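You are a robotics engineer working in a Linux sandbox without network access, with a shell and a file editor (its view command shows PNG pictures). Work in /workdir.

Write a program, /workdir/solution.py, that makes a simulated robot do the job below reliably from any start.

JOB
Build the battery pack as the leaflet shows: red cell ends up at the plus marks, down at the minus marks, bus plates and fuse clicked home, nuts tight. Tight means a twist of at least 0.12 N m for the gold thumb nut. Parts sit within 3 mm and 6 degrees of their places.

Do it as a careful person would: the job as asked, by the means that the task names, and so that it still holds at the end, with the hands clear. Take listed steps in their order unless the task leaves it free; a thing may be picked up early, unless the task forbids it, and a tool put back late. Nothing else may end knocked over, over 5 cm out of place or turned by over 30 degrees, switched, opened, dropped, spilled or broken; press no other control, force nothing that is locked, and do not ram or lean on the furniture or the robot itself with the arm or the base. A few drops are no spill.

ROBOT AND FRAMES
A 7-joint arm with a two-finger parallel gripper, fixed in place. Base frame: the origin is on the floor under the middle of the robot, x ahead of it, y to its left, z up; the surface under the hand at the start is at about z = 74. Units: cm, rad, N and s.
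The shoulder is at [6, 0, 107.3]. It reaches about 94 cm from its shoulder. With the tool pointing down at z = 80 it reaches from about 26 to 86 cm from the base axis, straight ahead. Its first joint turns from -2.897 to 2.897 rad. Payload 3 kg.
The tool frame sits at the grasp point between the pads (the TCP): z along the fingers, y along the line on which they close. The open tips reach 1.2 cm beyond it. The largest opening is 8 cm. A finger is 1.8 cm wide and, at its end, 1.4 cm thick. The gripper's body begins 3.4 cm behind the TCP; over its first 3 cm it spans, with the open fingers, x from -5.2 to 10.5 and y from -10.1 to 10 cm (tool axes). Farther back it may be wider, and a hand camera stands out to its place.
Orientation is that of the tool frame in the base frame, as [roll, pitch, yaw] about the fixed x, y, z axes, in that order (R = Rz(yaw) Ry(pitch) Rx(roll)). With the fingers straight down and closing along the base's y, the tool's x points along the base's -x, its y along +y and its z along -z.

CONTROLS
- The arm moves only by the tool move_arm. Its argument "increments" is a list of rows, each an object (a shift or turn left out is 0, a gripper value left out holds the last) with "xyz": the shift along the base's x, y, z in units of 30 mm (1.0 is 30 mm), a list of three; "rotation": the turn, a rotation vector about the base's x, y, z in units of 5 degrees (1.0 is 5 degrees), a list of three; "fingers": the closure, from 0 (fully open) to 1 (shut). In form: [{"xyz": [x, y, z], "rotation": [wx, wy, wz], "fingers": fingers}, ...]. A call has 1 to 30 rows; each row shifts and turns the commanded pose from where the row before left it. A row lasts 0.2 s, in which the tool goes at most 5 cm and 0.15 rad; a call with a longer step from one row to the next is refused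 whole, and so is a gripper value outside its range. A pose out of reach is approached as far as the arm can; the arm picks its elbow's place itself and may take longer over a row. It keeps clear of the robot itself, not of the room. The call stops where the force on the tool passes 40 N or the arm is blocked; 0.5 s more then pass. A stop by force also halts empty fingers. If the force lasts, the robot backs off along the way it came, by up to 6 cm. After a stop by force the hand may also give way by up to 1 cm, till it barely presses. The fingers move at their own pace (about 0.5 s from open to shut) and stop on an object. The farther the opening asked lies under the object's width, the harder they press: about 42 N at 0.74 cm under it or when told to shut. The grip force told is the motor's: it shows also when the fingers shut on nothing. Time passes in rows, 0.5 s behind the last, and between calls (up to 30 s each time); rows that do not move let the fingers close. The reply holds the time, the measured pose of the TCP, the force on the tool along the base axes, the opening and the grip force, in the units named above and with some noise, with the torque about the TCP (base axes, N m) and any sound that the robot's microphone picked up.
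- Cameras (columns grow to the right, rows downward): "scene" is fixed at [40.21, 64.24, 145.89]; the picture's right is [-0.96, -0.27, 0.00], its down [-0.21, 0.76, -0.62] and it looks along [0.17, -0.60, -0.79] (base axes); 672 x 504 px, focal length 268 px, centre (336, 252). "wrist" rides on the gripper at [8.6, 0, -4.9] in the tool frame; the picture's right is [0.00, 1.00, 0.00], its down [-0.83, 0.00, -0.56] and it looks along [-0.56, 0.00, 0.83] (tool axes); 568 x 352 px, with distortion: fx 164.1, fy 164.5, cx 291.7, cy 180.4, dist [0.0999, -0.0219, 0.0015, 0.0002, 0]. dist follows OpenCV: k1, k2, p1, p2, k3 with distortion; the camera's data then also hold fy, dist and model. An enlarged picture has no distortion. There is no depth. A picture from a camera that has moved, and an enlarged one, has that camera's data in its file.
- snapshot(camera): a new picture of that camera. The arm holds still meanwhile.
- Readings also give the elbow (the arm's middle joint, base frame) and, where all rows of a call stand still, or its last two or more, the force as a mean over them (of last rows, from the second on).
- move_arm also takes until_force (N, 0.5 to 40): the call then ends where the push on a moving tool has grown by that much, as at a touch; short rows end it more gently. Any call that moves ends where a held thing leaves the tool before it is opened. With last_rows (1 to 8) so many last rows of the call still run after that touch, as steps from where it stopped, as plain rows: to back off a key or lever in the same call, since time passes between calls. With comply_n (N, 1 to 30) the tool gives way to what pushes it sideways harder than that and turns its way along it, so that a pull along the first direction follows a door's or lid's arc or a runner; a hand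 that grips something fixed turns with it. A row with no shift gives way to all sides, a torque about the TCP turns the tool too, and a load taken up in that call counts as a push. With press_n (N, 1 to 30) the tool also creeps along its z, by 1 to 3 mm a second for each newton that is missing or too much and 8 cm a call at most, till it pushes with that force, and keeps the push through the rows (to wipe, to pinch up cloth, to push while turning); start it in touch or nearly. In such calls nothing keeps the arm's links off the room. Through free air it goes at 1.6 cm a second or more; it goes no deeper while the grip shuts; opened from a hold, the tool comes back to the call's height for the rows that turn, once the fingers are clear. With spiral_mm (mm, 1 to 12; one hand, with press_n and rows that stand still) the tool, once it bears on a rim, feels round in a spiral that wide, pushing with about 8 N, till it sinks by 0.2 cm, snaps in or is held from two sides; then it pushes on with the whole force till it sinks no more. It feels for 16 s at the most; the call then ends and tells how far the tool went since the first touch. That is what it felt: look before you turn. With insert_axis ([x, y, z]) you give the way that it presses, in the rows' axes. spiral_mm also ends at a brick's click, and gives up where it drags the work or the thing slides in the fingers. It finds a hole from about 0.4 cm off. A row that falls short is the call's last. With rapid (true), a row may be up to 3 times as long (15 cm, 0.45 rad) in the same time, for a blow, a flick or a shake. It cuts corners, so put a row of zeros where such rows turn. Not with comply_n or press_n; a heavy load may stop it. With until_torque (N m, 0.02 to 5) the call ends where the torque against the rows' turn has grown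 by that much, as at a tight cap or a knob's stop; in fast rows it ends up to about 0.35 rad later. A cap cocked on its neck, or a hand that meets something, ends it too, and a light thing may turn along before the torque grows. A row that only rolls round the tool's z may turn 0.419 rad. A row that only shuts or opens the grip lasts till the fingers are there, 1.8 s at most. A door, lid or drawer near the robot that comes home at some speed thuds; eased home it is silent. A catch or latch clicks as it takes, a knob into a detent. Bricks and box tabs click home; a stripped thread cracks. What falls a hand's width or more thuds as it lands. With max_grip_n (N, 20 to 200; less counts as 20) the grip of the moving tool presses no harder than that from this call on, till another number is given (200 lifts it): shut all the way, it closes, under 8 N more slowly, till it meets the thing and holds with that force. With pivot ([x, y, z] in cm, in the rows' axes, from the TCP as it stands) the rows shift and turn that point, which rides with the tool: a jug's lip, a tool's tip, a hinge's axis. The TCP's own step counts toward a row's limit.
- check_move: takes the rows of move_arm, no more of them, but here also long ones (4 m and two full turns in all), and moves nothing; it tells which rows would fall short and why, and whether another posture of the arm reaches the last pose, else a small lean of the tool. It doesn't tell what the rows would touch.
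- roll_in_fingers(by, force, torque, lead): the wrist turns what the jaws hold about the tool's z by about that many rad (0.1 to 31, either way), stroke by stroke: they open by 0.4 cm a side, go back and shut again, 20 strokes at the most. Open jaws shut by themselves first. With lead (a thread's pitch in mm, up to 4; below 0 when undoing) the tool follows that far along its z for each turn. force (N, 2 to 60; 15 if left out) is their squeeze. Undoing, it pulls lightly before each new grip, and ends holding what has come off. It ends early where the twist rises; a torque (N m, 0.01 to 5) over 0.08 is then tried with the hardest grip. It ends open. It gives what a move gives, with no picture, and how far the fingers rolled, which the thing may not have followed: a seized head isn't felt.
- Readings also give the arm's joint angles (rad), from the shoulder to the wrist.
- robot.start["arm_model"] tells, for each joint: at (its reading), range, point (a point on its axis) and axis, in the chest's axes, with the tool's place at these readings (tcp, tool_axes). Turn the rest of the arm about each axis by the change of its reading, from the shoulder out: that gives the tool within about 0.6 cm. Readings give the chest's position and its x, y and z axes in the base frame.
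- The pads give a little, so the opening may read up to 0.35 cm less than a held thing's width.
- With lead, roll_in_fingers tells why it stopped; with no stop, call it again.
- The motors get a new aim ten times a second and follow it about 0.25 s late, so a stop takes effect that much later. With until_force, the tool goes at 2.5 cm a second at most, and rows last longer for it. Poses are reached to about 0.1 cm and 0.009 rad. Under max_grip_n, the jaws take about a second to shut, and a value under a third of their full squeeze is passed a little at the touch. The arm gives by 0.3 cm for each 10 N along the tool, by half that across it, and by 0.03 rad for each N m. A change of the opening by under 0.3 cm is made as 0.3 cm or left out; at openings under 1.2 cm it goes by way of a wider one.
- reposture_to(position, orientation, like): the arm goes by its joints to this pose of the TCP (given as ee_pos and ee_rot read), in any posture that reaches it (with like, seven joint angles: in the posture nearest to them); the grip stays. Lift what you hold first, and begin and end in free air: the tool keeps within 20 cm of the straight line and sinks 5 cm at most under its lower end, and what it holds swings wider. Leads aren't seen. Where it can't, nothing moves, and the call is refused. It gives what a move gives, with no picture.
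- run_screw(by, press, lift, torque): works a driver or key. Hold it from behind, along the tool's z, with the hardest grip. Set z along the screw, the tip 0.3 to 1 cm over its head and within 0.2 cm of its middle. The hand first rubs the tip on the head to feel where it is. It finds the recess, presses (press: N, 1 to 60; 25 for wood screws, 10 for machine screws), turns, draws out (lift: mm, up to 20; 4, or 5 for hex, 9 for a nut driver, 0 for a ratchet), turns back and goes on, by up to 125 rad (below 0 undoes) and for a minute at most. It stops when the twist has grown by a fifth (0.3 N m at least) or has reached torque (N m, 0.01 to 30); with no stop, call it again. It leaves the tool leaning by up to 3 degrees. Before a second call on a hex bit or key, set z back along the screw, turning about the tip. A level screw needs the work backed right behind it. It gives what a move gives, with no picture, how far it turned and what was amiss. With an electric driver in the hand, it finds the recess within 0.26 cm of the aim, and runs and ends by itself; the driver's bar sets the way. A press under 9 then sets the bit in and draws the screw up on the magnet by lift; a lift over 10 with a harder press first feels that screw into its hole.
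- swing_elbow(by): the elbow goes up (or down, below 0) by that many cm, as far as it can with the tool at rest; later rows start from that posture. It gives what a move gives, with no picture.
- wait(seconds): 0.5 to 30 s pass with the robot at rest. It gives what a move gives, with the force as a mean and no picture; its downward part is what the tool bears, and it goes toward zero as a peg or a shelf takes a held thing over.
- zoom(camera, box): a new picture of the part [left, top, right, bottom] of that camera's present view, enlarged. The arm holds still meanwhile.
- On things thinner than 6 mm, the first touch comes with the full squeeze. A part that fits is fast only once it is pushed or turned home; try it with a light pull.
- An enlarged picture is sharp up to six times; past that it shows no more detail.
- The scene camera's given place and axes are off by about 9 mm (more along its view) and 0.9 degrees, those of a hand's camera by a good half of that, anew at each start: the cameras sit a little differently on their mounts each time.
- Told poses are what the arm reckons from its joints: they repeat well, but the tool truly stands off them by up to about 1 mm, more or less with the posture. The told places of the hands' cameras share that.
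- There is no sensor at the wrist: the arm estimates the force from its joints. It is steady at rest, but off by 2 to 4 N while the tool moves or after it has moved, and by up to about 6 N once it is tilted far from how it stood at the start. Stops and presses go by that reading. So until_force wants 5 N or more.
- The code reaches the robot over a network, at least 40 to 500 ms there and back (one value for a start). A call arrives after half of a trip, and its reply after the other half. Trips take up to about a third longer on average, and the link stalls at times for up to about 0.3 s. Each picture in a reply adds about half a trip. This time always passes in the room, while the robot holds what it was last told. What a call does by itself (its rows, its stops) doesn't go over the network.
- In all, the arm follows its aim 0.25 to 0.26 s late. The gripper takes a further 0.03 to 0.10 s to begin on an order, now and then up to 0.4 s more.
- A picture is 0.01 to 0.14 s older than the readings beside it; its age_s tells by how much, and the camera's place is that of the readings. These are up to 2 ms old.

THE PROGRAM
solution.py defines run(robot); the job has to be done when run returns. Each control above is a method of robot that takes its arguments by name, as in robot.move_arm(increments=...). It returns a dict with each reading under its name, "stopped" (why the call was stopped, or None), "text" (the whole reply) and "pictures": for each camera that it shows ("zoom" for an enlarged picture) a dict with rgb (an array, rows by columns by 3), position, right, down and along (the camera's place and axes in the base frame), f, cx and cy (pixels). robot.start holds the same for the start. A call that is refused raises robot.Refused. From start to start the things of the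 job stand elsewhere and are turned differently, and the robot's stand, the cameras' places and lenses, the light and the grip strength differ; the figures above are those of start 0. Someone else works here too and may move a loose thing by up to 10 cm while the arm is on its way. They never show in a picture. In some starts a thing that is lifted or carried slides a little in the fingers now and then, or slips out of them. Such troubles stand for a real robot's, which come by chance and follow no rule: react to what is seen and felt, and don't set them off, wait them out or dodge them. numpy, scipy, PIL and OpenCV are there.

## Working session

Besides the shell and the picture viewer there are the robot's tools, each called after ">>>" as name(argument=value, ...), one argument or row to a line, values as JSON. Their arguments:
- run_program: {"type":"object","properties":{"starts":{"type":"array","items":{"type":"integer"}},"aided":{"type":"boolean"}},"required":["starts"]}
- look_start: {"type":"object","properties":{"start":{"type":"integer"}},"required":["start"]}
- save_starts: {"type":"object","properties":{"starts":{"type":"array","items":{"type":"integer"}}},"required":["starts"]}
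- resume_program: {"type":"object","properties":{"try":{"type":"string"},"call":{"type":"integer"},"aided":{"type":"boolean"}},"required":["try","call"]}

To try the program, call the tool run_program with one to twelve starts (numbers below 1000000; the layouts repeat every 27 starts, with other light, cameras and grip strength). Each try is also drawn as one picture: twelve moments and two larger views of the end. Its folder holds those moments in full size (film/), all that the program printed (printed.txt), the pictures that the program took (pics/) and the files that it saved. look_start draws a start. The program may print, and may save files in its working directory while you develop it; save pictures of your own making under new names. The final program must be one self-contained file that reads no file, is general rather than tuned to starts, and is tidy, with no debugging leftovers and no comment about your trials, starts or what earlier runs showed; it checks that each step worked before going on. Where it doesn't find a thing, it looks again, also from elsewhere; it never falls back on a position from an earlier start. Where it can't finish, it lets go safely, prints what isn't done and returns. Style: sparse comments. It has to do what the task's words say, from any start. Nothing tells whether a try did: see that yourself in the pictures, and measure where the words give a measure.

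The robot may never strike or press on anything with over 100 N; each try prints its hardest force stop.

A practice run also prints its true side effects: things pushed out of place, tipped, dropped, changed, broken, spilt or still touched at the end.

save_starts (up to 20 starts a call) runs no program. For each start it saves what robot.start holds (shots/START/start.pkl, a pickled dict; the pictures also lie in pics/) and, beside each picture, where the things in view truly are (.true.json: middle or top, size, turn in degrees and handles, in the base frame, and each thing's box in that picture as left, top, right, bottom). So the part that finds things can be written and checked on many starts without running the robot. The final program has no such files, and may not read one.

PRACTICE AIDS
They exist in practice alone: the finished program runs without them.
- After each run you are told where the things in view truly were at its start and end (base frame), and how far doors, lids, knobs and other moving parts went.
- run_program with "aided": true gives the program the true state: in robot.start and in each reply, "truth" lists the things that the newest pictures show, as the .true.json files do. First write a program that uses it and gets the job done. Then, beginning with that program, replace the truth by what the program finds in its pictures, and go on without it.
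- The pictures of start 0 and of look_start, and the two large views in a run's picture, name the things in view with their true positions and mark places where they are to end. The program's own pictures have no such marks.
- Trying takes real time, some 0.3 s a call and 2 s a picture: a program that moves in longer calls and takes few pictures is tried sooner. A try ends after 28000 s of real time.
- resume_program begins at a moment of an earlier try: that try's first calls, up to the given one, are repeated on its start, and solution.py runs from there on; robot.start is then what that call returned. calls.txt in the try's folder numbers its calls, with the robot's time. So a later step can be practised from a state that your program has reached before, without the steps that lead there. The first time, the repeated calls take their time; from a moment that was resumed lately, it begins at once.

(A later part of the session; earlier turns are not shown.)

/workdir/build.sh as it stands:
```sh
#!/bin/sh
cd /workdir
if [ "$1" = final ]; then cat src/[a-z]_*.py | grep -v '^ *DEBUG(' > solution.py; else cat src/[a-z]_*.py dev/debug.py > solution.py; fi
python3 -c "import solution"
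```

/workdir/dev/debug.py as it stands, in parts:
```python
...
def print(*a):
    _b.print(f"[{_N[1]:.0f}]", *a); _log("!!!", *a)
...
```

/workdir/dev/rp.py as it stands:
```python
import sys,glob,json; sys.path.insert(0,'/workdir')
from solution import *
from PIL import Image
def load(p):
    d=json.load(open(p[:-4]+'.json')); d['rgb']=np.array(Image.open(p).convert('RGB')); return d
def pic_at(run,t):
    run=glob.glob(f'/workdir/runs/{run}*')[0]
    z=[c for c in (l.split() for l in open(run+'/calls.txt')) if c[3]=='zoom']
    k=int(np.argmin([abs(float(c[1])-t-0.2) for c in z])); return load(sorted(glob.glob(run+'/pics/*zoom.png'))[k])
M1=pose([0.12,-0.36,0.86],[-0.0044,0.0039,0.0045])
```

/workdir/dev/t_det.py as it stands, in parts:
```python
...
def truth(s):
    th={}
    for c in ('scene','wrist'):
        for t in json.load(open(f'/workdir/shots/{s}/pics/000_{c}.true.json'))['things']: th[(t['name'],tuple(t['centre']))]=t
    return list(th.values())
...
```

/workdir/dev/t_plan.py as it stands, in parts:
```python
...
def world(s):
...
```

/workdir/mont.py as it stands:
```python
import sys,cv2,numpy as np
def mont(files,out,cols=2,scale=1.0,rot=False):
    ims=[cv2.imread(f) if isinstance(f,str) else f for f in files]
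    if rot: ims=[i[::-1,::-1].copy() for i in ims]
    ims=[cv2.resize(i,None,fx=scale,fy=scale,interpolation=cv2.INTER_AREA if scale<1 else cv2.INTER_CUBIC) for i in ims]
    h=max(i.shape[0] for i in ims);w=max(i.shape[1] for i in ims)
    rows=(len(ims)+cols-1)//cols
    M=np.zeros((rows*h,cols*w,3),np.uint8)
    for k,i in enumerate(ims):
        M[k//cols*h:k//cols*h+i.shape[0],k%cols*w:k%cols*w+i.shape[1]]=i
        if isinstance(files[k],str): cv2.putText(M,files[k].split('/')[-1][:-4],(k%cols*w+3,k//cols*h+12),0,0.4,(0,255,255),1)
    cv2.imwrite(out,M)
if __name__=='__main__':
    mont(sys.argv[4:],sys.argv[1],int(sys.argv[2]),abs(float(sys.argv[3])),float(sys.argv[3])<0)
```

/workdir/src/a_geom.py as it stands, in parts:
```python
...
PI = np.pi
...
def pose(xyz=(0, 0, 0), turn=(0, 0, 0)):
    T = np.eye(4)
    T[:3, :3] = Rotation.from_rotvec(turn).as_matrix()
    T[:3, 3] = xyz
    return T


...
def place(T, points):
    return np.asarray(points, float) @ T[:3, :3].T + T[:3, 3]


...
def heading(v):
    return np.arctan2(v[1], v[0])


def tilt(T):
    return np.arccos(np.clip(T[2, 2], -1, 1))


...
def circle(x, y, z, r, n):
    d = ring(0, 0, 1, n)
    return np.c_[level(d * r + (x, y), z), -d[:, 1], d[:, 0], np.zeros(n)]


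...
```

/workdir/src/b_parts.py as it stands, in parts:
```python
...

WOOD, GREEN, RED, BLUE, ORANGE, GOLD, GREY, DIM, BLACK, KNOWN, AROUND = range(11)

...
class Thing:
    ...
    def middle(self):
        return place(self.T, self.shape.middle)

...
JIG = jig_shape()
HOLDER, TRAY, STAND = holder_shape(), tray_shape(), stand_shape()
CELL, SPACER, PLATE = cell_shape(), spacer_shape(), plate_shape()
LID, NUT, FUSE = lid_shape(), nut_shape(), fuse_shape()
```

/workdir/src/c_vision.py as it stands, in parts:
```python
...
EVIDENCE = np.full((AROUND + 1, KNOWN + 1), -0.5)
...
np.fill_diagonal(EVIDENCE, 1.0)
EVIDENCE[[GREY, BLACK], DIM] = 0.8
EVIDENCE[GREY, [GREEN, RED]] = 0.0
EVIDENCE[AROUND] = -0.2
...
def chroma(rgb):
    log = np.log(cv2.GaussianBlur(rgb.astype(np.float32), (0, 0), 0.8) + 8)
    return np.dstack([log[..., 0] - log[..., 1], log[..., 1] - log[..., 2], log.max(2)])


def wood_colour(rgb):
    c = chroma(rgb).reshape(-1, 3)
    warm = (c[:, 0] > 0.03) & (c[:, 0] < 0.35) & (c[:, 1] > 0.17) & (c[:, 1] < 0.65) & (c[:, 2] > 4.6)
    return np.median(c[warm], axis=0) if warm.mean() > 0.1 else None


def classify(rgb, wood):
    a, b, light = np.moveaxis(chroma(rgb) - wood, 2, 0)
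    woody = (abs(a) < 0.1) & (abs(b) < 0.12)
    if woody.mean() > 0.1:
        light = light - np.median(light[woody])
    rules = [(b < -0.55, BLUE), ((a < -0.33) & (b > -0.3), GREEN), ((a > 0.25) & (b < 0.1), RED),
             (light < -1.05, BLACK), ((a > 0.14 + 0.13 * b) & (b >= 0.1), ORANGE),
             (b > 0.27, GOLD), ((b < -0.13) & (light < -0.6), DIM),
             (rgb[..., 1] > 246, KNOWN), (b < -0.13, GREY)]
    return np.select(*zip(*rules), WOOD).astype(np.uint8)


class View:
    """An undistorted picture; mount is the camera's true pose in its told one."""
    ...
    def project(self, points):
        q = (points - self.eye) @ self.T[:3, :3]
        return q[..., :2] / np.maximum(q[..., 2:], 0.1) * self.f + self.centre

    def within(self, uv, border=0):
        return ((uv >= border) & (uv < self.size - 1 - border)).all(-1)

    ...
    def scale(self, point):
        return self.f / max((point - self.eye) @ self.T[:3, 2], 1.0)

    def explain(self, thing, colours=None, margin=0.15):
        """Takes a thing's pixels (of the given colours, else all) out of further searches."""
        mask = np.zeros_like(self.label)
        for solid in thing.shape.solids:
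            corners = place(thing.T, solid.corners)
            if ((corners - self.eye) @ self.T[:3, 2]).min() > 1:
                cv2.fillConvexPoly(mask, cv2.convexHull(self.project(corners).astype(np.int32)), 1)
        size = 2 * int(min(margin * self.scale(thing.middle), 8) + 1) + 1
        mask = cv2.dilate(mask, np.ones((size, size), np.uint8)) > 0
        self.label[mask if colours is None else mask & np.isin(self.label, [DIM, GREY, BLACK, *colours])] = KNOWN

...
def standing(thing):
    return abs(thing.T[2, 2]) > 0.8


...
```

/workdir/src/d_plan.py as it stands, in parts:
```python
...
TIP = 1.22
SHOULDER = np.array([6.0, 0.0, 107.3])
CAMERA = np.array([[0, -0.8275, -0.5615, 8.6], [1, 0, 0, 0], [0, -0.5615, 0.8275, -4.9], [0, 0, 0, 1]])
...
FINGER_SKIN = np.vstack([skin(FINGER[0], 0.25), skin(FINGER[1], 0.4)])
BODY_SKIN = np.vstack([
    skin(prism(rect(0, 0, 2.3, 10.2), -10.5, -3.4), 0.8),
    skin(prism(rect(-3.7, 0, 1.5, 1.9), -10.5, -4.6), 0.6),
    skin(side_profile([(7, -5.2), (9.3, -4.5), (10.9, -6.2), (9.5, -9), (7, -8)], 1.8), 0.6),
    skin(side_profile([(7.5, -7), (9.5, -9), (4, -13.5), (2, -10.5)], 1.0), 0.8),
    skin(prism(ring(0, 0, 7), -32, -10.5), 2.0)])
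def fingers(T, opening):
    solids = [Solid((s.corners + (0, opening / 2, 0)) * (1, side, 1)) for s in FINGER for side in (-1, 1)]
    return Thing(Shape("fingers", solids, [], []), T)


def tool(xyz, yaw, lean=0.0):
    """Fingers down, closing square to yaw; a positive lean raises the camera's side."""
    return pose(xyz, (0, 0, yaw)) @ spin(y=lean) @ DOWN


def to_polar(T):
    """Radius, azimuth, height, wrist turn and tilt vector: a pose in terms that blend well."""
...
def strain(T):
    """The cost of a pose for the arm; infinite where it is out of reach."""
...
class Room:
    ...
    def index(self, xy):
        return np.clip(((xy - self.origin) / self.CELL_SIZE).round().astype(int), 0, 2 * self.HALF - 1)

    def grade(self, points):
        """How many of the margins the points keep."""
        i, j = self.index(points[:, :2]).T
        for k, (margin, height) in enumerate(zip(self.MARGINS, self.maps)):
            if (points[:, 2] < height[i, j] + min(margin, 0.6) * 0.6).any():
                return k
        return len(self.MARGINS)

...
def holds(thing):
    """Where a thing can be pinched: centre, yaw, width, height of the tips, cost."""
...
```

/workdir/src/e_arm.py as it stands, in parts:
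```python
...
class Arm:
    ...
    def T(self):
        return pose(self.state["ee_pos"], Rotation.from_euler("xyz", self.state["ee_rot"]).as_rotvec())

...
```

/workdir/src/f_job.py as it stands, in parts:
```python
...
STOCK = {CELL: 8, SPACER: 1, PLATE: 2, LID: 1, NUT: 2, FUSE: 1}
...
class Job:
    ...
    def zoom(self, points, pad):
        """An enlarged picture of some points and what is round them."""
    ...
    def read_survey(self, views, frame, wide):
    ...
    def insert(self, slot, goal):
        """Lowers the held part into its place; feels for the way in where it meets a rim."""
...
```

View /tmp/m.png

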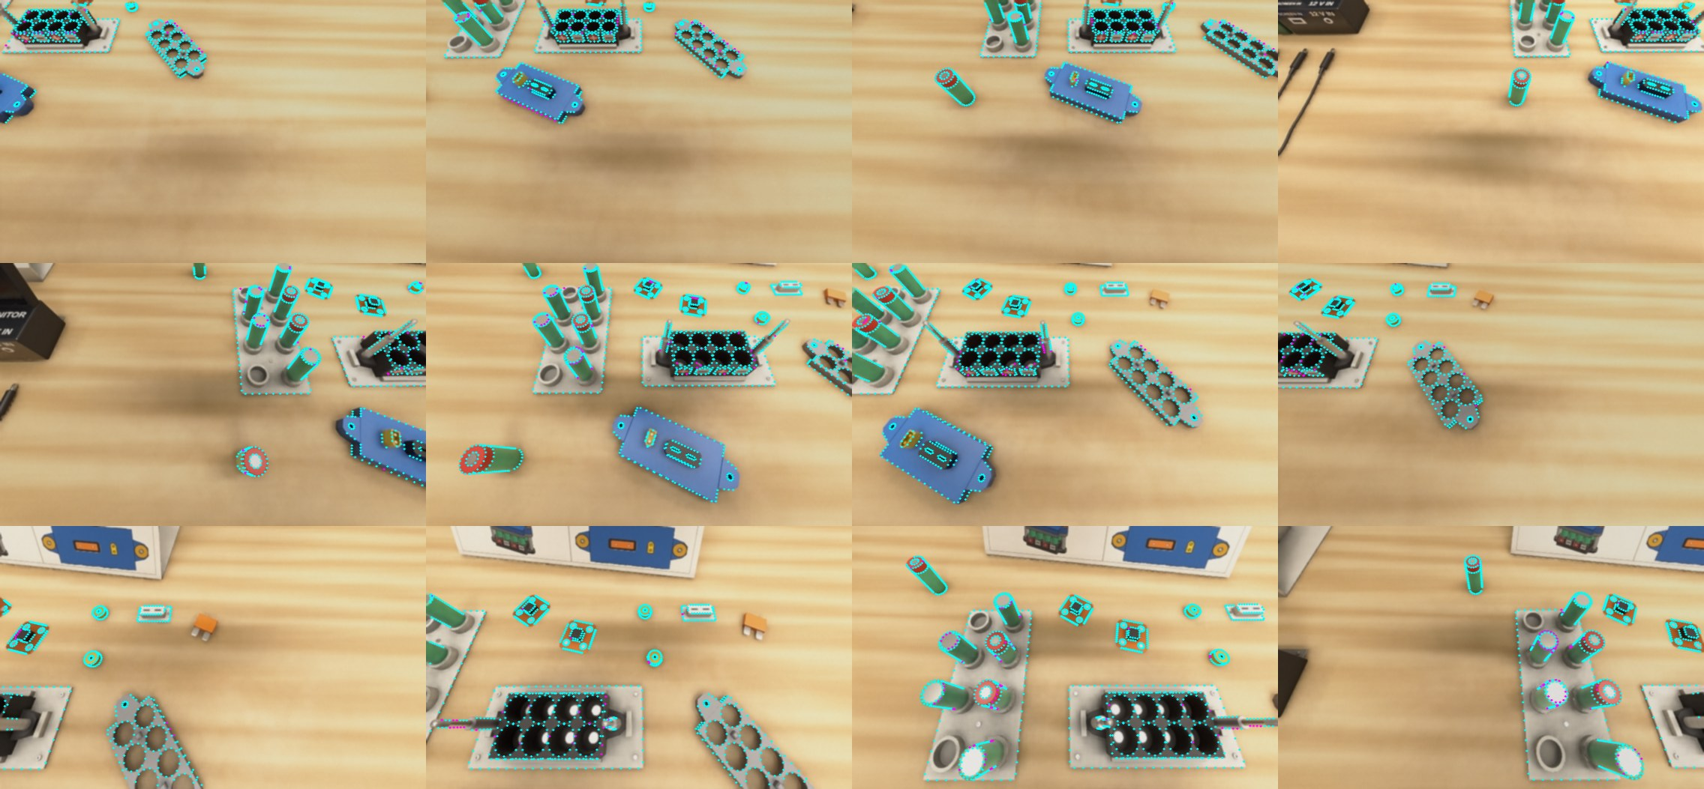

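```bash
cd /workdir/dev; cat > t_col.py <<'E'
from rp import *
from mont import mont
PAL=np.array([(120,170,200),(0,200,0),(0,0,255),(255,0,0),(0,120,255),(0,255,255),(200,200,200),(100,100,100),(0,0,0),(255,0,255)],np.uint8)
run=sys.argv[1]; xyz=np.array(eval(sys.argv[2])); fs=sorted(glob.glob(f'/workdir/runs/{run}/pics/*zoom.png'))
pics=[load(f) for f in fs[:18]]
wood=np.median([w for w in (wood_colour(p['rgb']) for p in pics[:6]) if w is not None],axis=0); print(wood)
mount=eval(sys.argv[3]) if len(sys.argv)>3 else np.eye(4)
A,B=[],[]
for p in pics[6:]:
    v=View(p,wood,mount); uv=v.project(xyz)
    if not v.within(uv,30): continue
    u,w=uv.astype(int); sl=np.s_[w-30:w+30,u-30:u+30]
    c=(chroma(p['rgb'])-wood)[sl].reshape(-1,3); top=c[np.argsort(-c[:,0])[:250]]
    print(np.round(v.wood-wood,2),np.round(np.percentile(top,[10,50,90],axis=0).T,2).tolist())
    A.append(cv2.resize(p['rgb'][sl][::-1,::-1,::-1],None,fx=4,fy=4,interpolation=0)); B.append(cv2.resize(PAL[v.label[sl]][::-1,::-1],None,fx=4,fy=4,interpolation=0))
cv2.imwrite('/tmp/m.png',np.vstack([np.hstack(A),np.hstack(B)]))
E
grep -m1 survey ../runs/015_start2/log.txt | cut -c1-120; python3 t_col.py 015_start2 "(67.4,-23,74.5)"
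```

```text
[84] survey d001 holder [56.02, 1.98, 74.03] yaw -90.0 tilt 0.0 mount [0.42, -0.04, -0.77] ['jig', 'leaflet', 'leaflet',
[0] [0.16036034 0.30319905 5.3972445 ]
[0] [-0.02 -0.01  0.03] [[0.07, 0.1, 0.23], [0.04, 0.17, 0.21], [-0.35, -0.02, 0.06]]
[0] [-0.02 -0.01 -0.01] [[0.15, 0.16, 0.24], [0.17, 0.3, 0.32], [-0.4, -0.0, 0.01]]
[0] [-0.02 -0.01  0.06] [[0.34, 0.36, 0.37], [0.53, 0.63, 0.69], [-0.03, 0.03, 0.05]]
[0] [-0.01 -0.01  0.05] [[0.17, 0.18, 0.3], [0.16, 0.32, 0.36], [-0.39, -0.0, 0.09]]
```

View /tmp/m.png

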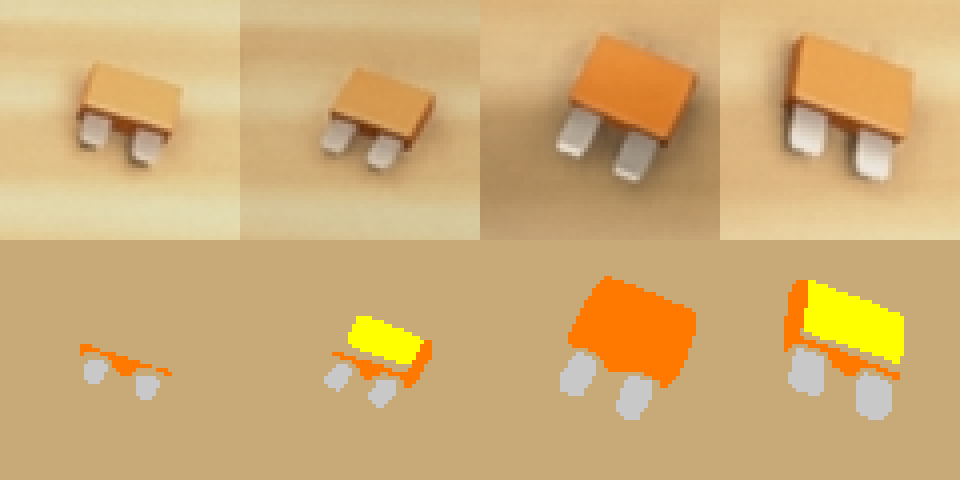

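```bash
cd /workdir; cut -c1-330 runs/015_start1/log.txt | sed -n '/slot 10/,/slot 11/p' | grep -v survey; cut -c1-300 runs/015_start4/log.txt | sed -n '/slot 12/,/slot 13/p'; cd runs/015_start1;  python3 ../../mont.py /tmp/m.png 3 1 d040* d041* d042* d043* d044* d067*
```

```text
[543] slot 10 bus plate 2 t 543.0
[549] relook d042 bus plate [71.84, 16.88, 74.02] yaw -9.0 tilt 0.0 d [0.06, 0.05, 0.0] sup 0.91 col 1.20
[549] plan cost 0.5/1.1 w 1.48 open 2.8 [71.8, 16.9, 75.6] turn -23 lean -0 -> [56.0, 4.5, 83.5] turn -5 lean -0
[558] held d043 d [-0.02, 0.08, -0.06] [-0.2, -1.1, -0.1] sup 0.86
   [562] z 86.39 w 0.0 F [0.7, 0.5, -2.5] ['heard: thud', 'stopped in row 10: the held thing left the tool; the commanded pose is now the measured one']
!!! bus plate 2: the part left the fingers
[569] pack d [0.0, 0.0, 0.0] 0.05 sup 0.76
[569] part d044 [-0.0, 0.01, -0.1] sup 0.38 tilt 0.6 False
[574] pack d [-0.0, -0.01, 0.0] -0.02 sup 0.91
[574] part d045 [-0.01, 0.0, -0.06] sup 0.48 tilt 0.3 False
[580] pack d [0.02, 0.0, 0.0] 0.04 sup 0.94
[580] part d046 [0.0, 0.01, -0.1] sup 0.50 tilt 0.3 False
[631] relook d048 bus plate [69.92, 14.8, 74.02] yaw -7.9 tilt 0.0 d [0.08, 0.03, 0.0] sup 0.92 col 1.20
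[631] plan cost 0.5/1.1 w 1.48 open 2.8 [69.9, 14.8, 75.6] turn -21 lean -0 -> [56.0, 4.5, 83.5] turn -5 lean -0
[640] held d049 d [-0.02, 0.0, -0.1] [0.2, -1.2, -0.1] sup 0.86
[645] held d050 d [-0.0, 0.02, 0.03] [-0.2, -0.3, 0.1] sup 0.90
   [651] z 83.62 w 1.46 F [1.2, 0.9, -1.1] ['touch']
[651] in 0.2
   [653] z 83.49 w 1.46 F [-2.3, 0.1, 15.7] ['heard: snap']
[653] pressed 0.07
[663] pack d [-0.08, -0.04, 0.0] -0.15 sup 0.86
[663] part d051 [-0.06, 0.01, 0.09] sup 0.94 tilt 0.3 True
[663] slot 11 lid t 662.8
[719] slot 12 nut 1 t 719.1
[728] relook d054 nut [48.23, 58.98, 74.03] yaw 0.0 tilt 0.0 d [-0.04, 0.03, 0.0] sup 0.89 col 1.15
[728] plan cost 0.4/1.0 w 1.64 open 2.9 [48.2, 59.0, 75.4] turn 126 lean -0 -> [33.8, 59.6, 85.4] turn 25 lean -0
[738] held d055 d [0.0, 0.02, -0.07] [-0.1, 0.1, -0.0] sup 0.94
[744] held d056 d [-0.0, 0.06, 0.02] [0.1, -0.1, -0.0] sup 0.87
   [754] z 85.88 w 1.64 F [0.2, 0.0, 0.6] ['touch']
[754] blocked 0.95
   [771] z 85.27 w 1.56 F [0.3, -4.2, 8.0] ['the tool went since the first touch: [-0.19, 0.36, -0.59]']
[771] in 0.34
   [830] z 85.13 w 2.56 F [0.1, -0.1, -1.1] ['fingers rolled: 18.326', 'strokes: 7']
   [897] z 84.89 w 2.56 F [-0.1, 0.1, -0.1] ['fingers rolled: 18.85', 'strokes: 7']
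   [932] z 84.97 w 2.58 F [0.3, -0.6, -0.3] ['fingers rolled: 5.585', 'strokes: 4', 'stopped: the twist at the wrist rose to the torque asked for']
[932] tight 0.17
[940] pack d [0.11, -0.04, 0.0] -0.72 sup 0.84
[940] part d057 [-0.05, -0.0, 0.08] sup 0.95 tilt 1.0 True
[940] slot 13 nut 2 t 939.5
```

```bash
cd /workdir; cut -c1-230 runs/015_start1/log.txt | sed -n '/slot 9/,/slot 10/p' | grep -v survey; cut -c1-230 runs/015_start3/log.txt | sed -n '/slot 8/,/slot 9/p'; cut -c1-230 runs/015_start4/log.txt | sed -n '/slot 11/,/slot 12/p' | tail -9; for s in 1 2 3 4; do grep -h held runs/015_start$s/log.txt | grep -o 'd \[[^]]*\]' | tr -d 'd[],' | awk '{n++; if(n%2){x1+=$1;y1+=$2;z1+=$3}else{x2+=$1;y2+=$2;z2+=$3}} END{n/=2; print x1/n,y1/n,z1/n,"|",x2/n,y2/n,z2/n}'; done; grep -h " in " runs/015_start*/log.txt | awk '{printf "%s ", $3}'
```

```text
[486] slot 9 bus plate 1 t 485.6
[496] relook d038 bus plate [64.78, 9.74, 74.02] yaw -16.2 tilt 0.0 d [0.01, 0.1, 0.0] sup 0.90 col 1.03
[496] plan cost 1.1/1.8 w 1.48 open 2.8 [64.8, 9.7, 75.6] turn 154 lean -0 -> [55.9, 9.6, 83.5] turn -11 lean -0
[506] held d039 d [0.01, 0.0, -0.12] [0.1, -1.5, -0.2] sup 0.90
[514] held d040 d [-0.01, 0.01, 0.08] [-0.1, -0.8, 0.3] sup 0.79
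   [522] z 84.1 w 1.46 F [0.6, 0.1, -2.0] ['touch']
[522] blocked 0.61
   [532] z 83.65 w 1.46 F [-1.1, 3.7, 0.1] ['the tool went since the first touch: [0.22, -0.22, 0.01]', 'stopped in row 3: it sank and bears again, or is held from two sides; the commanded pose is now the measured one']
[532] in 0.16
   [534] z 83.5 w 1.46 F [-6.3, 5.8, 16.8] ['heard: snap']
[534] pressed 0.01
[543] pack d [0.13, 0.13, 0.0] -0.04 sup 0.86
[543] part d041 [-0.04, -0.02, 0.1] sup 0.95 tilt 0.2 True
[543] slot 10 bus plate 2 t 543.0
[392] slot 8 spacer t 391.6
[397] relook d034 spacer [39.08, 18.7, 74.06] yaw 60.6 tilt 0.0 d [-0.02, 0.01, 0.0] sup 1.00 col 1.02
[397] plan cost 0.0/0.7 w 5.27 open 6.6 [39.1, 18.7, 75.5] turn 31 lean -0 -> [38.2, 48.2, 82.1] turn 79 lean -0
[406] held d035 d [0.02, -0.02, -0.01] [0.0, 0.0, 0.3] sup 0.98
[411] held d036 d [0.0, 0.08, -0.02] [-0.0, 0.2, 0.1] sup 0.96
   [419] z 85.95 w 5.2 F [0.2, 0.0, 2.2] ['touch']
[419] blocked 3.93
   [423] z 85.3 w 5.2 F [2.2, 0.0, -0.5] ['the tool went since the first touch: [0.1, -0.13, -0.66]', 'stopped in row 3: it sank and bears again, or is held from two sides; the commanded pose is now the measured one']
   [425] z 85.11 w 5.2 F [0.4, -1.4, 0.8] ['touch']
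[428] held d037 d [-0.02, -0.02, -0.01] [-0.1, -3.1, -0.1] sup 0.96
   [436] z 82.06 w 5.2 F [1.1, 1.0, -0.1] ['touch']
[436] in 0.05
[445] pack d [-0.02, -0.0, 0.0] 0.02 sup 0.85
[445] part d038 [0.01, 0.02, 0.08] sup 0.97 tilt 0.1 True
[445] slot 9 bus plate 1 t 444.9
[685] held d051 d [-0.0, 0.04, -0.01] [0.1, 0.3, -0.1] sup 0.95
[695] held d052 d [0.06, -0.05, -0.03] [-0.1, 0.0, -0.1] sup 0.95
   [705] z 84.8 w 5.24 F [-0.7, -0.1, -1.5] ['touch']
[705] blocked 1.34
   [710] z 83.49 w 5.24 F [0.3, 0.5, -1.2] ['the tool went since the first touch: [0.12, -0.13, -1.3]', 'stopped in row 3: it sank and bears again, or is held from two sides; the commanded pose is now the measured one']
[710] in 0.03
[719] pack d [0.1, -0.04, 0.0] 0.04 sup 0.84
[719] part d053 [0.01, -0.04, 0.08] sup 0.97 tilt 0.4 True
[719] slot 12 nut 1 t 719.1
0.00258065 0.0148387 -0.0180645 | -0.00451613 0.00516129 -0.0219355
0.015 -0.0257143 -0.0421429 | 0.00642857 0.0157143 -0.0178571
0.0083871 -0.00129032 -0.0083871 | -0.0083871 0.0225806 -0.0322581
0.00333333 0.0286667 -0.0786667 | 0.006 -0.00133333 0.000666667
-0.0 0.02 0.01 0.4 0.04 1.83 1.87 1.84 0.07 83.65 0.16 86.39 0.2 0.03 0.53 0.53 0.62 0.1 0.06 0.02 1.86 0.07 1.82 1.85 1.87 0.1 0.23 0.08 0.05 0.48 0.57 no no 1.87 0.08 0.03 0.31 0.05 1.91 1.82 1.83 85.3 0.05 0.13 0.14 -0.03 0.53 0.51 86.59 0.34 1.78 1.78 0.08 0.04 0.1 1.87 1.9 1.82 0.07 0.27 0.19 83.49 0.03 0.34 0.53 0.66 
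```

```bash
cd /workdir/dev; cat > t_col2.py <<'E'
from rp import *
from t_det import truth
import re
W=[];P={'fuse':[],'nut':[],'plate':[]}
for d in sorted(glob.glob('/workdir/runs/015_*')+glob.glob('/workdir/runs/010_*')):
    s=int(d.split('start')[1])%27; pics=[load(f) for f in sorted(glob.glob(d+'/pics/*zoom.png'))[:18]]
    wood=np.median([w for w in (wood_colour(p['rgb']) for p in pics[:6]) if w is not None],axis=0)
    tr=truth(s)
    for p in pics:
        v=View(p,wood,np.eye(4)); c=chroma(p['rgb'])-wood
        woody=(abs(c[...,0])<.1)&(abs(c[...,1])<.12); c[...,2]-=np.median(c[...,2][woody])
        big=cv2.erode(np.uint8(v.label==WOOD),np.ones((25,25)))>0
        W.append(c[big][::40])
        for t in tr:
            k=[n for n in P if n in t['name']]
            if not k: continue
            x=np.array(t['centre']); uv=v.project(x); r=int(v.scale(x)*2.6)
            if not v.within(uv,r+1): continue
            u,w=uv.astype(int); cc=c[w-r:w+r,u-r:u+r].reshape(-1,3); n=int(v.scale(x)**2*{'fuse':5,'nut':2,'plate':9}[k[0]])
            top=cc[np.argsort(-(cc[:,0]+cc[:,1]))[:n]]; P[k[0]].append(np.median(top,axis=0))
W=np.vstack(W)
im=np.full((700,1400,3),255,np.uint8)
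def xy(c,k): return (int(700*k+250+c[0 if k==0 else 2]*(500 if k==0 else 300)+(200 if k else 0)),int(550-c[1]*450))
for k in (0,1):
    for c in W[::3]: cv2.circle(im,xy(c,k),0,(150,150,150),-1)
    for n,col in (('fuse',(0,0,255)),('nut',(0,170,0)),('plate',(255,0,0))):
        for c in P[n]: cv2.circle(im,xy(c,k),3,col,-1)
    for b in np.arange(-.2,1.3,.1): cv2.putText(im,f'{b:.1f}',(700*k+5,int(550-b*450)),0,.4,(0,0,0))
    for a in np.arange(-.4,.8,.1) if k==0 else np.arange(-1.2,.6,.2): cv2.putText(im,f'{a:.1f}',(xy((a,0,a),k)[0]-10,690),0,.4,(0,0,0))
cv2.imwrite('/tmp/m.png',im)
E
python3 t_col2.py
```

```text
(no output)
```

View /tmp/m.png

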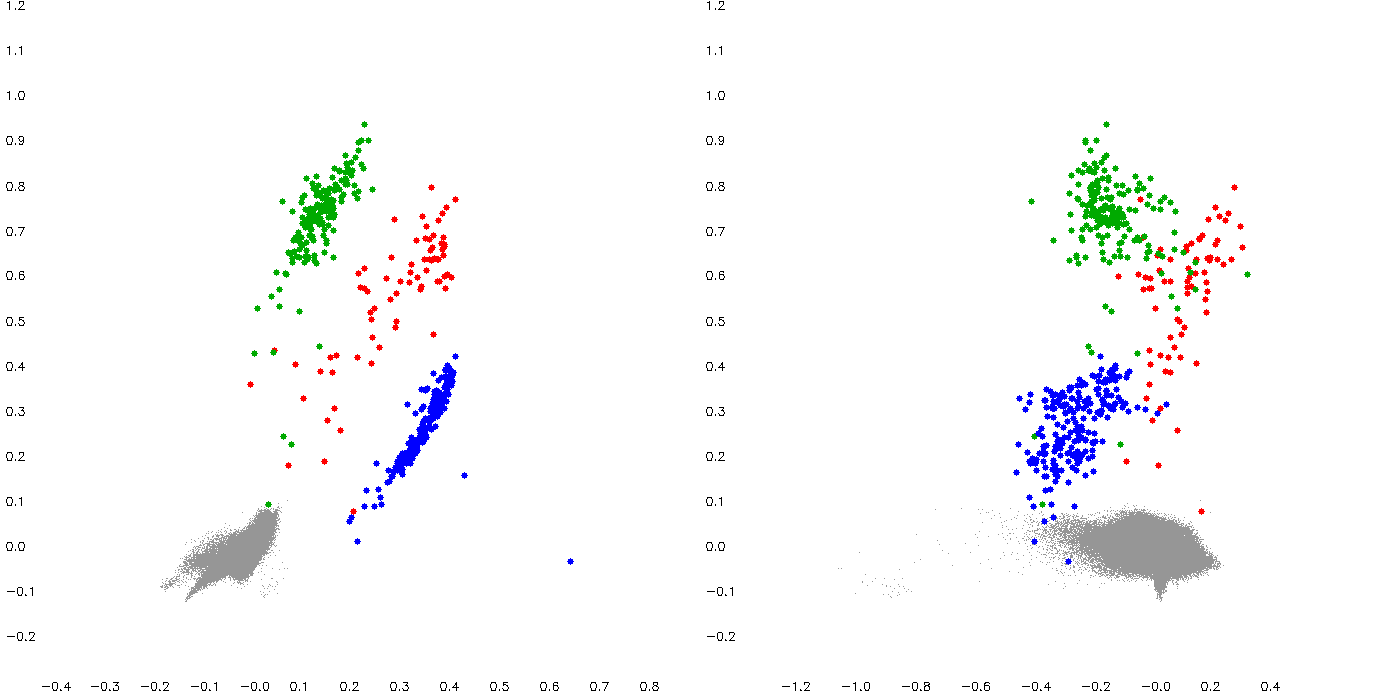

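```bash
cd /workdir; python3 - <<'E'
p='src/b_parts.py'; s=open(p).read()
s=s.replace("WOOD, GREEN, RED, BLUE, ORANGE, GOLD, GREY, DIM, BLACK, KNOWN, AROUND = range(11)","WOOD, GREEN, RED, BLUE, ORANGE, GOLD, PALE, GREY, DIM, BLACK, KNOWN, AROUND = range(12)")
open(p,'w').write(s)
p='src/c_vision.py'; s=open(p).read()
s=s.replace("EVIDENCE[[GREY, BLACK], DIM] = 0.8\n","EVIDENCE[[GREY, BLACK], DIM] = EVIDENCE[[ORANGE, GOLD], PALE] = 0.8\n")
s=s.replace("""             (b > 0.27, GOLD), ((b < -0.13) & (light < -0.6), DIM),
             (rgb[..., 1] > 246, KNOWN), (b < -0.13, GREY)]""","""             (b > 0.52, GOLD), ((b > 0.14) | (a > 0.13) & (b > 0), PALE),
             ((b < -0.13) & (light < -0.6), DIM), (rgb[..., 1] > 246, KNOWN), (b < -0.13, GREY)]""")
s=s.replace("[DIM, GREY, BLACK, *colours]","[PALE, GREY, DIM, BLACK, *colours]")
open(p,'w').write(s)
E
./build.sh; cd dev; cat > t_sur.py <<'E'
from rp import *
from t_det import truth
import re,time,pickle,solution
solution.DEBUG=lambda *a:None
class R: pass
def survey_of(d,which=0):
    pics=[load(f) for f in sorted(glob.glob(d+'/pics/*zoom.png'))[:45]]
    st=pickle.load(open(d+'/state0.pkl','rb'))
    r=R(); r.start={'pictures':{'wrist':st['lens']}}; job=Job(r)
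    job.mount,job.wood,job.holder=st['mount'],st['wood'],Thing(HOLDER,st['holder'])
    job.fixtures=[Thing(JIG,t[1]) for t in st['fixtures'] if t[0]=='jig']
    fs=np.array([p['f'] for p in pics]); ref=st['lens']['f']*568/360
    k=[i for i in range(len(pics)-11) if (abs(fs[i:i+12]/ref-1)<.03).all()][0]
    views=[]
    for p in pics[k:k+12]:
        v=View(p,job.wood,job.mount); v.explain(fingers(v.told@inv(CAMERA),8)); views.append(v)
    centre=job.holder.T[:3,3]; ahead=job.holder.T[:3,1]*np.sign(job.holder.T[:2,1]@(centre-SHOULDER)[:2])
    job.read_survey(views,pose(centre,(0,0,heading(ahead))),False)
    return job,views
if __name__=='__main__':
  for d in sorted(sum((glob.glob(f'/workdir/runs/{a}*') for a in sys.argv[1:]),[])):
    t0=time.time(); job,views=survey_of(d); tr=truth(int(d.split('start')[1])%27)
    miss={s.name:n-sum(t.shape is s for t in job.loose) for s,n in STOCK.items() if n!=sum(t.shape is s for t in job.loose)}
    far=[(t.shape.name,t.middle.round(1).tolist(),round(np.degrees(tilt(t.T)))) for t in job.loose if min([norm(t.middle-x['centre']) for x in tr if t.shape.name.split()[-1] in x['name']]+[9])>.35 or t.shape is NUT and t.T[2,2]<.8]
    sys.stdout.write(f"{d[14:]} {time.time()-t0:.0f}s {[t.shape.name for t in job.fixtures]} miss {miss} odd {far}\n")
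E
python3 t_sur.py 015
```

```text
Traceback (most recent call last):
  File "/workdir/dev/t_sur.py", line 22, in <module>
    t0=time.time(); job,views=survey_of(d); tr=truth(int(d.split('start')[1])%27)
                              ~~~~~~~~~^^^
  File "/workdir/dev/t_sur.py", line 13, in survey_of
    k=[i for i in range(len(pics)-11) if (abs(fs[i:i+12]/ref-1)<.03).all()][0]
      ~~~~~~~~~~~~~~~~~~~~~~~~~~~~~~~~~~~~~~~~~~~~~~~~~~~~~~~~~~~~~~~~~~~~~^^^
IndexError: list index out of range
```

```bash
cd /workdir/dev; python3 - <<'E'
from rp import *
print([load(f)['f'] for f in sorted(glob.glob('/workdir/runs/015_start1/pics/*zoom.png'))[:22]])
E
sed -i "s/(abs(fs\[i:i+12\]\/ref-1)<.03).all()/np.ptp(fs[i:i+12])<1/" t_sur.py; python3 t_sur.py 015
```

```text
[0] [260.4, 519.4, 541.8, 347.8, 357.7, 540.6, 275.5, 275.5, 275.5, 275.5, 275.5, 275.5, 275.5, 275.5, 275.5, 275.5, 275.5, 275.5, 784.0, 371.0, 368.5, 475.4]
015_start1 13s ['jig', 'leaflet', 'tray', 'fuse stand'] miss {} odd []
015_start2 14s ['jig', 'leaflet', 'leaflet', 'tray', 'fuse stand'] miss {} odd []
015_start3 12s ['jig', 'leaflet', 'leaflet', 'tray', 'fuse stand'] miss {} odd [('nut', [46.3, 50.9, 74.7], 0)]
015_start4 13s ['jig', 'leaflet', 'tray', 'fuse stand'] miss {} odd []
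```

```bash
cd /workdir/dev; cat t_plan.py; python3 t_plan.py 8 9 13 2>&1 | cut -c1-200
```

```text
from t_det import *
import solution as S
H={0:(56,12,0),1:(56,7,0),2:(56,2,0),3:(38.2,48.1,45),4:(38.2,55.2,45),5:(41.7,44.5,45),6:(45.3,55.2,45),7:(56,12,0),8:(71,7,0),9:(34.7,51.6,45),10:(45.3,48.1,45),11:(56,17,0),12:(34.6,51.6,45),13:(45.3,48.1,45)}
class R: pass
def world(s):
    r=R(); r.start=pickle.load(open(f'/workdir/shots/{s}/start.pkl','rb')); j=Job(r)
    x,y,a=H[s]; T=pose((x,y,74),(0,0,np.radians(a-90))); j.holder=Thing(HOLDER,T)
    j.fixtures=[Thing(JIG,T),Thing(TRAY,T@pose((-19.1,4.7,0),(0,0,PI/2))),Thing(STAND,T@shift(17.5,13.7))]
    foot=rect(5,28,25,7); j.fixtures.append(Thing(Shape('leaflet',[Solid(np.vstack([level(foot,0),level(foot+(0,15),30)]))],[],[]),T))
    for t in truth(s):
        n=t['name']; c=np.array(t['centre']); yaw=np.radians(t['yaw'])
        sh=[v for k,v in {'lithium':CELL,'spacer':SPACER,'plate':PLATE,'lid':LID,'nut':NUT,'fuse':FUSE}.items() if k in n]
        if not sh: continue
        sh=sh[0]
        if sh is CELL:
            P=pose(c,(0,PI*(t['tilt']>150),0)) if abs(t['tilt']-90)>30 else pose(c,(0,0,np.radians(a-90)))@spin(y=PI/2)
        else: P=pose((c[0],c[1],74),(0,0,yaw))@sh.rests[0]
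        j.loose.append(Thing(sh,P))
    j.spots=[(place(T,(v,u,0)),min(8,u+23)) for v in range(-30,31,3) for u in range(-18,15,3)]
    return j
if __name__=='__main__':
  for s in map(int,sys.argv[1:]):
    j=world(s); t0=time.time(); out=[]
    for th,w in list(j.awkward()):
        room=j.room(th); G=grasps(th,room); o=f'AWK {th.shape.name}{place(inv(j.holder.T),th.middle)[:2].round()} g{len(G)}'
        for rest in sorted(th.shape.rests,key=lambda r:abs(r[2,2]-w[2,2]))[:2]:
            P=plans(G,j.resting_places(th,rest),room)
            if P: o+=f' rest{rest[2,2]:.0f} {P[0][1].cost:.1f}/{P[0][0]:.1f}'; th.T=P[0][3]; break
        out.append(o)
    for slot in j.slots:
        seat=j.seat(slot); parts=sorted((t for t in j.loose if t.shape is slot.shape and (faces(t,seat) or t.shape is not CELL)),key=lambda t:apart(t.T,seat)); o=slot.name[:5]+' -'
        for th in parts:
            room=j.room(th); G=grasps(th,room); P=plans(G,j.goals(slot),room)
            if P:
                c,g,T,goal=P[0]; o=f"{slot.name[:4]} {g.cost:.1f}/{c:.1f}"+(f" L{np.degrees(np.arcsin(g.T[2,0])):.0f}" if abs(g.T[2,0])>.05 else '')+('*' if goal[2,3]>seat[2,3]+.1 else '')+(f' w{g.width}' if g.width>5.4 else ''); j.loose.remove(th); break
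            o+=f' NOPLAN g{len(G)}'
        slot.done=True; out.append(o.replace('red- ',''))
    print(s,round(time.time()-t0),' | '.join(out))
[0] 8 4 AWK cell[-10.   3.] g0 | AWK cell[-10.   6.] g0 | 0.0/1.7 | 2.0/5.9 L-29* | red-u - | red-u - | 0.0/0.7 | 1.4/5.2 L-10* | 0.0/3.7* | 0.9/4.8 L-10* | spac 0.2/0.9 | bus  3.3/4.3 L10 | bus  1.2/
[0] 9 5 AWK cell[-10.   3.] g0 | 0.0/3.2* | 0.6/1.3 | 0.5/0.8 L-10 | red-u - | 0.0/0.7 | 0.8/4.4* | 0.0/3.7* | 0.6/4.3* | spac 0.2/0.9 | bus  0.6/1.3 | bus  0.5/1.2 | lid 1.2/1.9 | nut  0.2/0.9* | nut
[0] 13 5 AWK cell[-22.  -9.] g37 rest0 1.3/2.4 | 0.6/0.7 | 0.6/1.3 | 1.7/2.9 L30 | red-u - | 0.0/0.7 | 0.9/4.7 L-10* | 0.0/3.7* | 0.6/4.3* | spac 0.1/0.9 | bus  2.2/3.5 L20 | bus  1.1/1.8 | lid 0.2/0.
```

```bash
cd /workdir/dev; python3 - <<'E'
from t_plan import *
for s in (8,9):
    j=world(s)
    for t in truth(s):
        if 'lithium' in t['name']: print(s,place(inv(j.holder.T),t['centre']).round(1),t['yaw'],t['tilt'],t['size'],t['foot_top_z'])
ims=[]
for s,n in ((8,4),(9,4)):
    fs=sorted(glob.glob(f'/workdir/runs/010_start{s}/pics/*zoom.png'))
    ims+=[cv2.imread(fs[k])[::-1,::-1] for k in (4,7,9)]
mont(ims,'/tmp/m.png',3)
E
```

```text
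[0] 8 [-19.3  -8.7   3.5] -49.0 0 [2.1, 2.1, 7.0] [74.0, 81.0]
[0] 8 [-10.    2.6   1.4] -152.0 85 [2.1, 2.1, 7.0] [73.8, 76.9]
[0] 8 [-21.5   2.3   3.9] 90.0 180 [2.1, 2.1, 7.0] [74.4, 81.4]
[0] 8 [-16.7  -2.5   3.9] 90.0 180 [2.1, 2.1, 7.0] [74.4, 81.4]
[0] 8 [-29.5  12.7   3.5] 93.0 0 [2.1, 2.1, 7.0] [74.0, 81.0]
[0] 8 [-10.2   6.5   1. ] 0.0 90 [2.1, 2.1, 7.0] [73.8, 76.3]
[0] 8 [-21.5   7.1   3.9] 90.0 180 [2.1, 2.1, 7.0] [74.4, 81.4]
[0] 8 [-16.7  11.9   3.9] 90.0 180 [2.1, 2.1, 7.0] [74.4, 81.4]
[0] 9 [-13.2  -8.1   3.5] -96.0 0 [2.1, 2.1, 7.0] [74.0, 81.0]
[0] 9 [-10.    2.5   1.3] -104.0 85 [2.1, 2.1, 7.0] [73.8, 76.9]
[0] 9 [-21.5   2.3   3.9] 135.0 180 [2.1, 2.1, 7.0] [74.4, 81.4]
[0] 9 [-16.8  -2.5   3.9] 135.0 180 [2.1, 2.1, 7.0] [74.4, 81.4]
[0] 9 [-21.5  11.9   3.9] 135.0 0 [2.1, 2.1, 7.0] [74.4, 81.4]
[0] 9 [-16.7   7.1   3.9] 135.0 0 [2.1, 2.1, 7.0] [74.4, 81.4]
[0] 9 [-21.5   7.1   3.9] 135.0 180 [2.1, 2.1, 7.0] [74.4, 81.4]
[0] 9 [-16.7  11.9   3.9] 135.0 180 [2.1, 2.1, 7.0] [74.4, 81.4]
```

View /tmp/m.png

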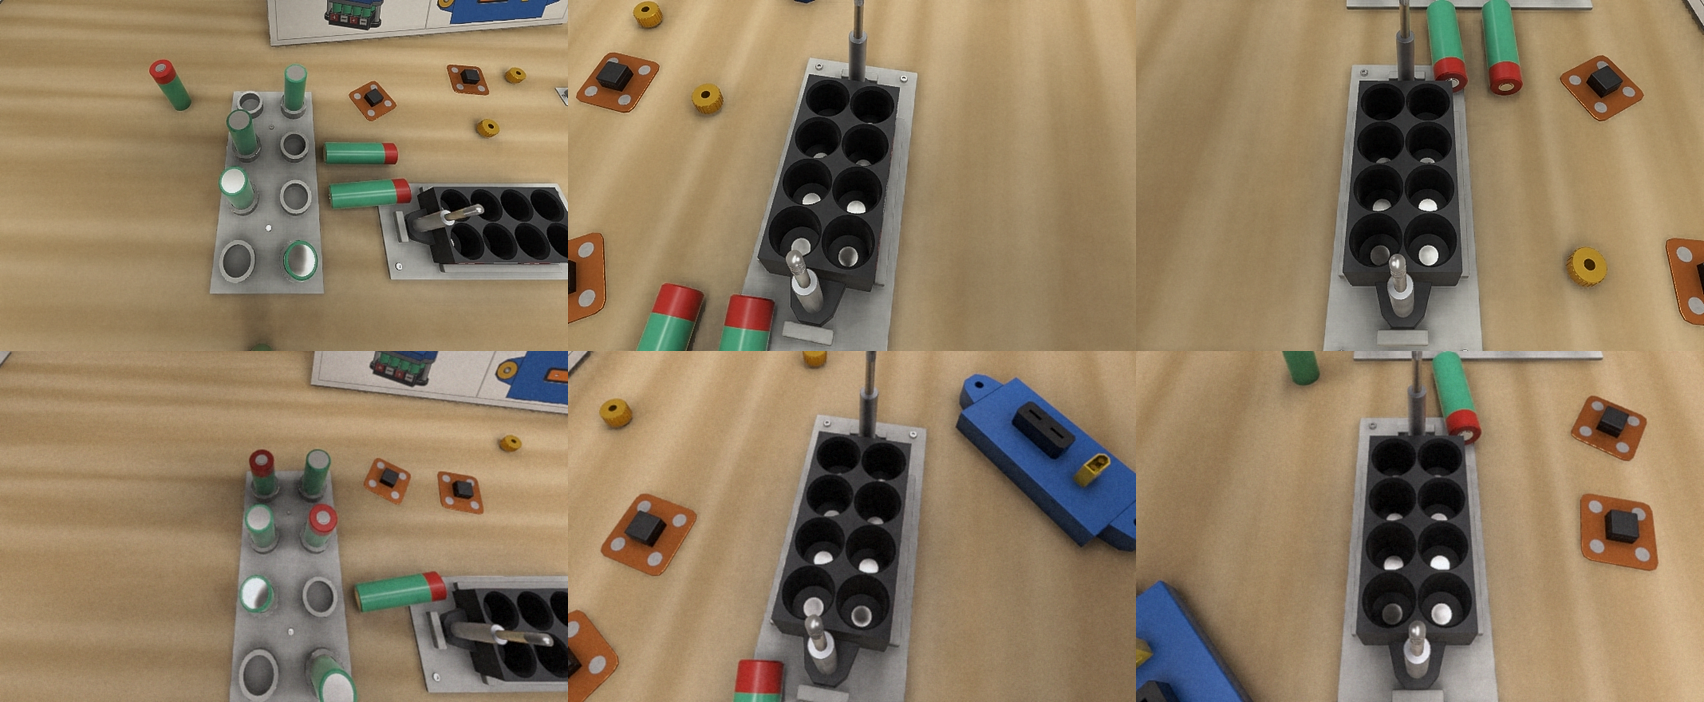

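```bash
cd /workdir/dev; cat > /tmp/x.py <<'E'
import sys; sys.path.insert(0,'/workdir/dev')
from t_plan import *
for s in (9,8):
  j=world(s); Hi=inv(j.holder.T)
  for th in [t for t in j.loose if t.shape is CELL and not standing(t)]:
    room=j.room(th); print(s,place(Hi,th.middle).round(1))
    for centre,yaw,width,tips,cost in holds(th)[::2]:
      for side in (0,PI):
        T=tool((*centre[:2],tips+TIP),yaw+side)
        F=place(T,np.vstack([(FINGER_SKIN+(0,1.39,0))*(1,q,1) for q in (-1,1)])); B=place(T,BODY_SKIN)
        i,k=room.index(B[:,:2]).T; bad=B[B[:,2]<room.maps[1][i,k]+.18]
        print('  ',place(Hi,centre).round(1),round(np.degrees(to_polar(T)[3])),round(strain(T),1),room.grade(F),room.grade(B),place(inv(T),bad).mean(0).round(1) if len(bad) else '',place(Hi,bad).mean(0).round(1) if len(bad) else '')
E
python3 /tmp/x.py
```

```text
[0] 9 [-10.    2.5   1.3]
[0]    [-12.6   2.5   1.3] -116 inf 3 0 [ 5.1 -4.7 -4.5] [-17.8  -2.1   6.2]
[0]    [-12.6   2.5   1.3] 64 0.1 3 0 [-0.5 10.1 -4.2] [-13.1  -7.6   5.8]
[0]    [-11.9   2.5   1.3] -115 inf 4 0 [ 5.7 -4.9 -4.7] [-17.7  -2.4   6.3]
[0]    [-11.9   2.5   1.3] 65 0.1 4 0 [-1.5 10.1 -4.1] [-13.4  -7.6   5.7]
[0]    [-11.    2.5   1.3] -115 inf 3 0 [ 4.9 -5.8 -4.8] [-15.9  -3.3   6.4]
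[0]    [-11.    2.5   1.3] 65 0.1 3 0 [-2.  10.  -4.2] [-13.1  -7.4   5.8]
[0]    [-10.    2.5   1.3] -114 inf 1 0 [ 5.7 -3.7 -5.1] [-15.7  -1.2   6.8]
[0]    [-10.    2.5   1.3] 66 0.1 1 0 [-2.3 10.1 -4. ] [-12.3  -7.6   5.7]
[0]    [-9.   2.5  1.3] -113 inf 0 1 [-2.4 -2.  -4.4] [-6.6  0.5  6.1]
[0]    [-9.   2.5  1.3] 67 0.1 0 0 [ 2.3  2.8 -4.3] [-6.7 -0.2  5.9]
[0]    [-8.1  2.5  1.3] -112 inf 0 0 [-2.2 -2.6 -5. ] [-6.  -0.   6.7]
[0]    [-8.1  2.5  1.3] 68 0.1 0 0 [ 2.1  2.7 -4.5] [-6.  -0.2  6.1]
[0]    [-7.4  2.5  1.3] -112 inf 0 0 [-1.  -2.8 -3.4] [-6.4 -0.2  5. ]
[0]    [-7.4  2.5  1.3] 68 0.1 0 0 [ 1.1  2.9 -3.4] [-6.4 -0.3  5. ]
[0] 8 [-10.    2.6   1.4]
[0]    [-12.6   2.6   1.4] -106 inf 0 0 [ 8.9  0.  -4.7] [-21.5   2.6   6.5]
[0]    [-12.6   2.6   1.4] 74 0.1 0 2  
[0]    [-11.9   2.6   1.4] -106 0.3 0 0 [ 9.8 -0.3 -5.1] [-21.7   2.3   6.9]
[0]    [-11.9   2.6   1.4] 74 0.1 0 3  
[0]    [-11.    2.6   1.4] -105 0.3 0 0 [10.2 -0.2 -5.4] [-21.2   2.4   7.2]
[0]    [-11.    2.6   1.4] 75 0.1 0 4  
[0]    [-10.    2.6   1.4] -104 0.3 0 0 [10.5 -0.5 -5.7] [-20.5   2.1   7.5]
[0]    [-10.    2.6   1.4] 76 0.1 0 3  
[0]    [-9.   2.6  1.4] -103 0.3 0 1 [-2.4 -2.5 -5.3] [-6.6  0.1  7. ]
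[0]    [-9.   2.6  1.4] 77 0.1 0 0 [ 2.3  2.8 -4.7] [-6.7 -0.2  6.5]
[0]    [-8.1  2.6  1.4] -103 0.3 0 1 [-2.2 -2.6 -5.1] [-5.9 -0.   6.8]
[0]    [-8.1  2.6  1.4] 77 0.1 0 0 [ 2.1  2.7 -4.5] [-6.  -0.1  6.2]
[0]    [-7.4  2.6  1.4] -102 0.3 0 0 [-1.  -2.9 -3.4] [-6.4 -0.3  5.1]
[0]    [-7.4  2.6  1.4] 78 0.1 0 0 [ 1.1  2.9 -3.4] [-6.3 -0.3  5.1]
[0] 8 [-10.2   6.5   1. ]
[0]    [-12.8   6.5   1. ] -105 0.3 0 0 [ 8.7  0.8 -4.9] [-21.5   7.3   6.2]
[0]    [-12.8   6.5   1. ] 75 0.1 0 2  
[0]    [-12.1   6.5   1. ] -105 0.3 0 0 [ 9.4  0.8 -5. ] [-21.5   7.3   6.4]
[0]    [-12.1   6.5   1. ] 75 0.1 0 3  
[0]    [-11.2   6.5   1. ] -104 0.3 0 0 [10.2  0.8 -5.5] [-21.4   7.3   6.9]
[0]    [-11.2   6.5   1. ] 76 0.1 0 4  
[0]    [-10.2   6.5   1. ] -104 0.3 0 0 [10.7  0.4 -6. ] [-20.9   6.9   7.3]
[0]    [-10.2   6.5   1. ] 76 0.1 0 3  
[0]    [-9.2  6.5  1. ] -103 0.3 0 1 [-2.3 -6.5 -4.3] [-6.9  0.   5.6]
[0]    [-9.2  6.5  1. ] 77 0.1 0 1 [ 2.3  6.5 -4.6] [-6.9  0.   5.9]
[0]    [-8.3  6.5  1. ] -102 0.3 0 0 [-2.3 -6.5 -6.3] [-6.  -0.   7.7]
[0]    [-8.3  6.5  1. ] 78 0.1 0 0 [ 2.2  6.5 -6.3] [-6.1  0.   7.7]
[0]    [-7.6  6.5  1. ] -102 0.3 0 0 [-1.3 -6.5 -3.4] [-6.3 -0.   4.7]
[0]    [-7.6  6.5  1. ] 78 0.1 0 0 [ 1.3  6.7 -3.4] [-6.3 -0.2  4.7]
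```

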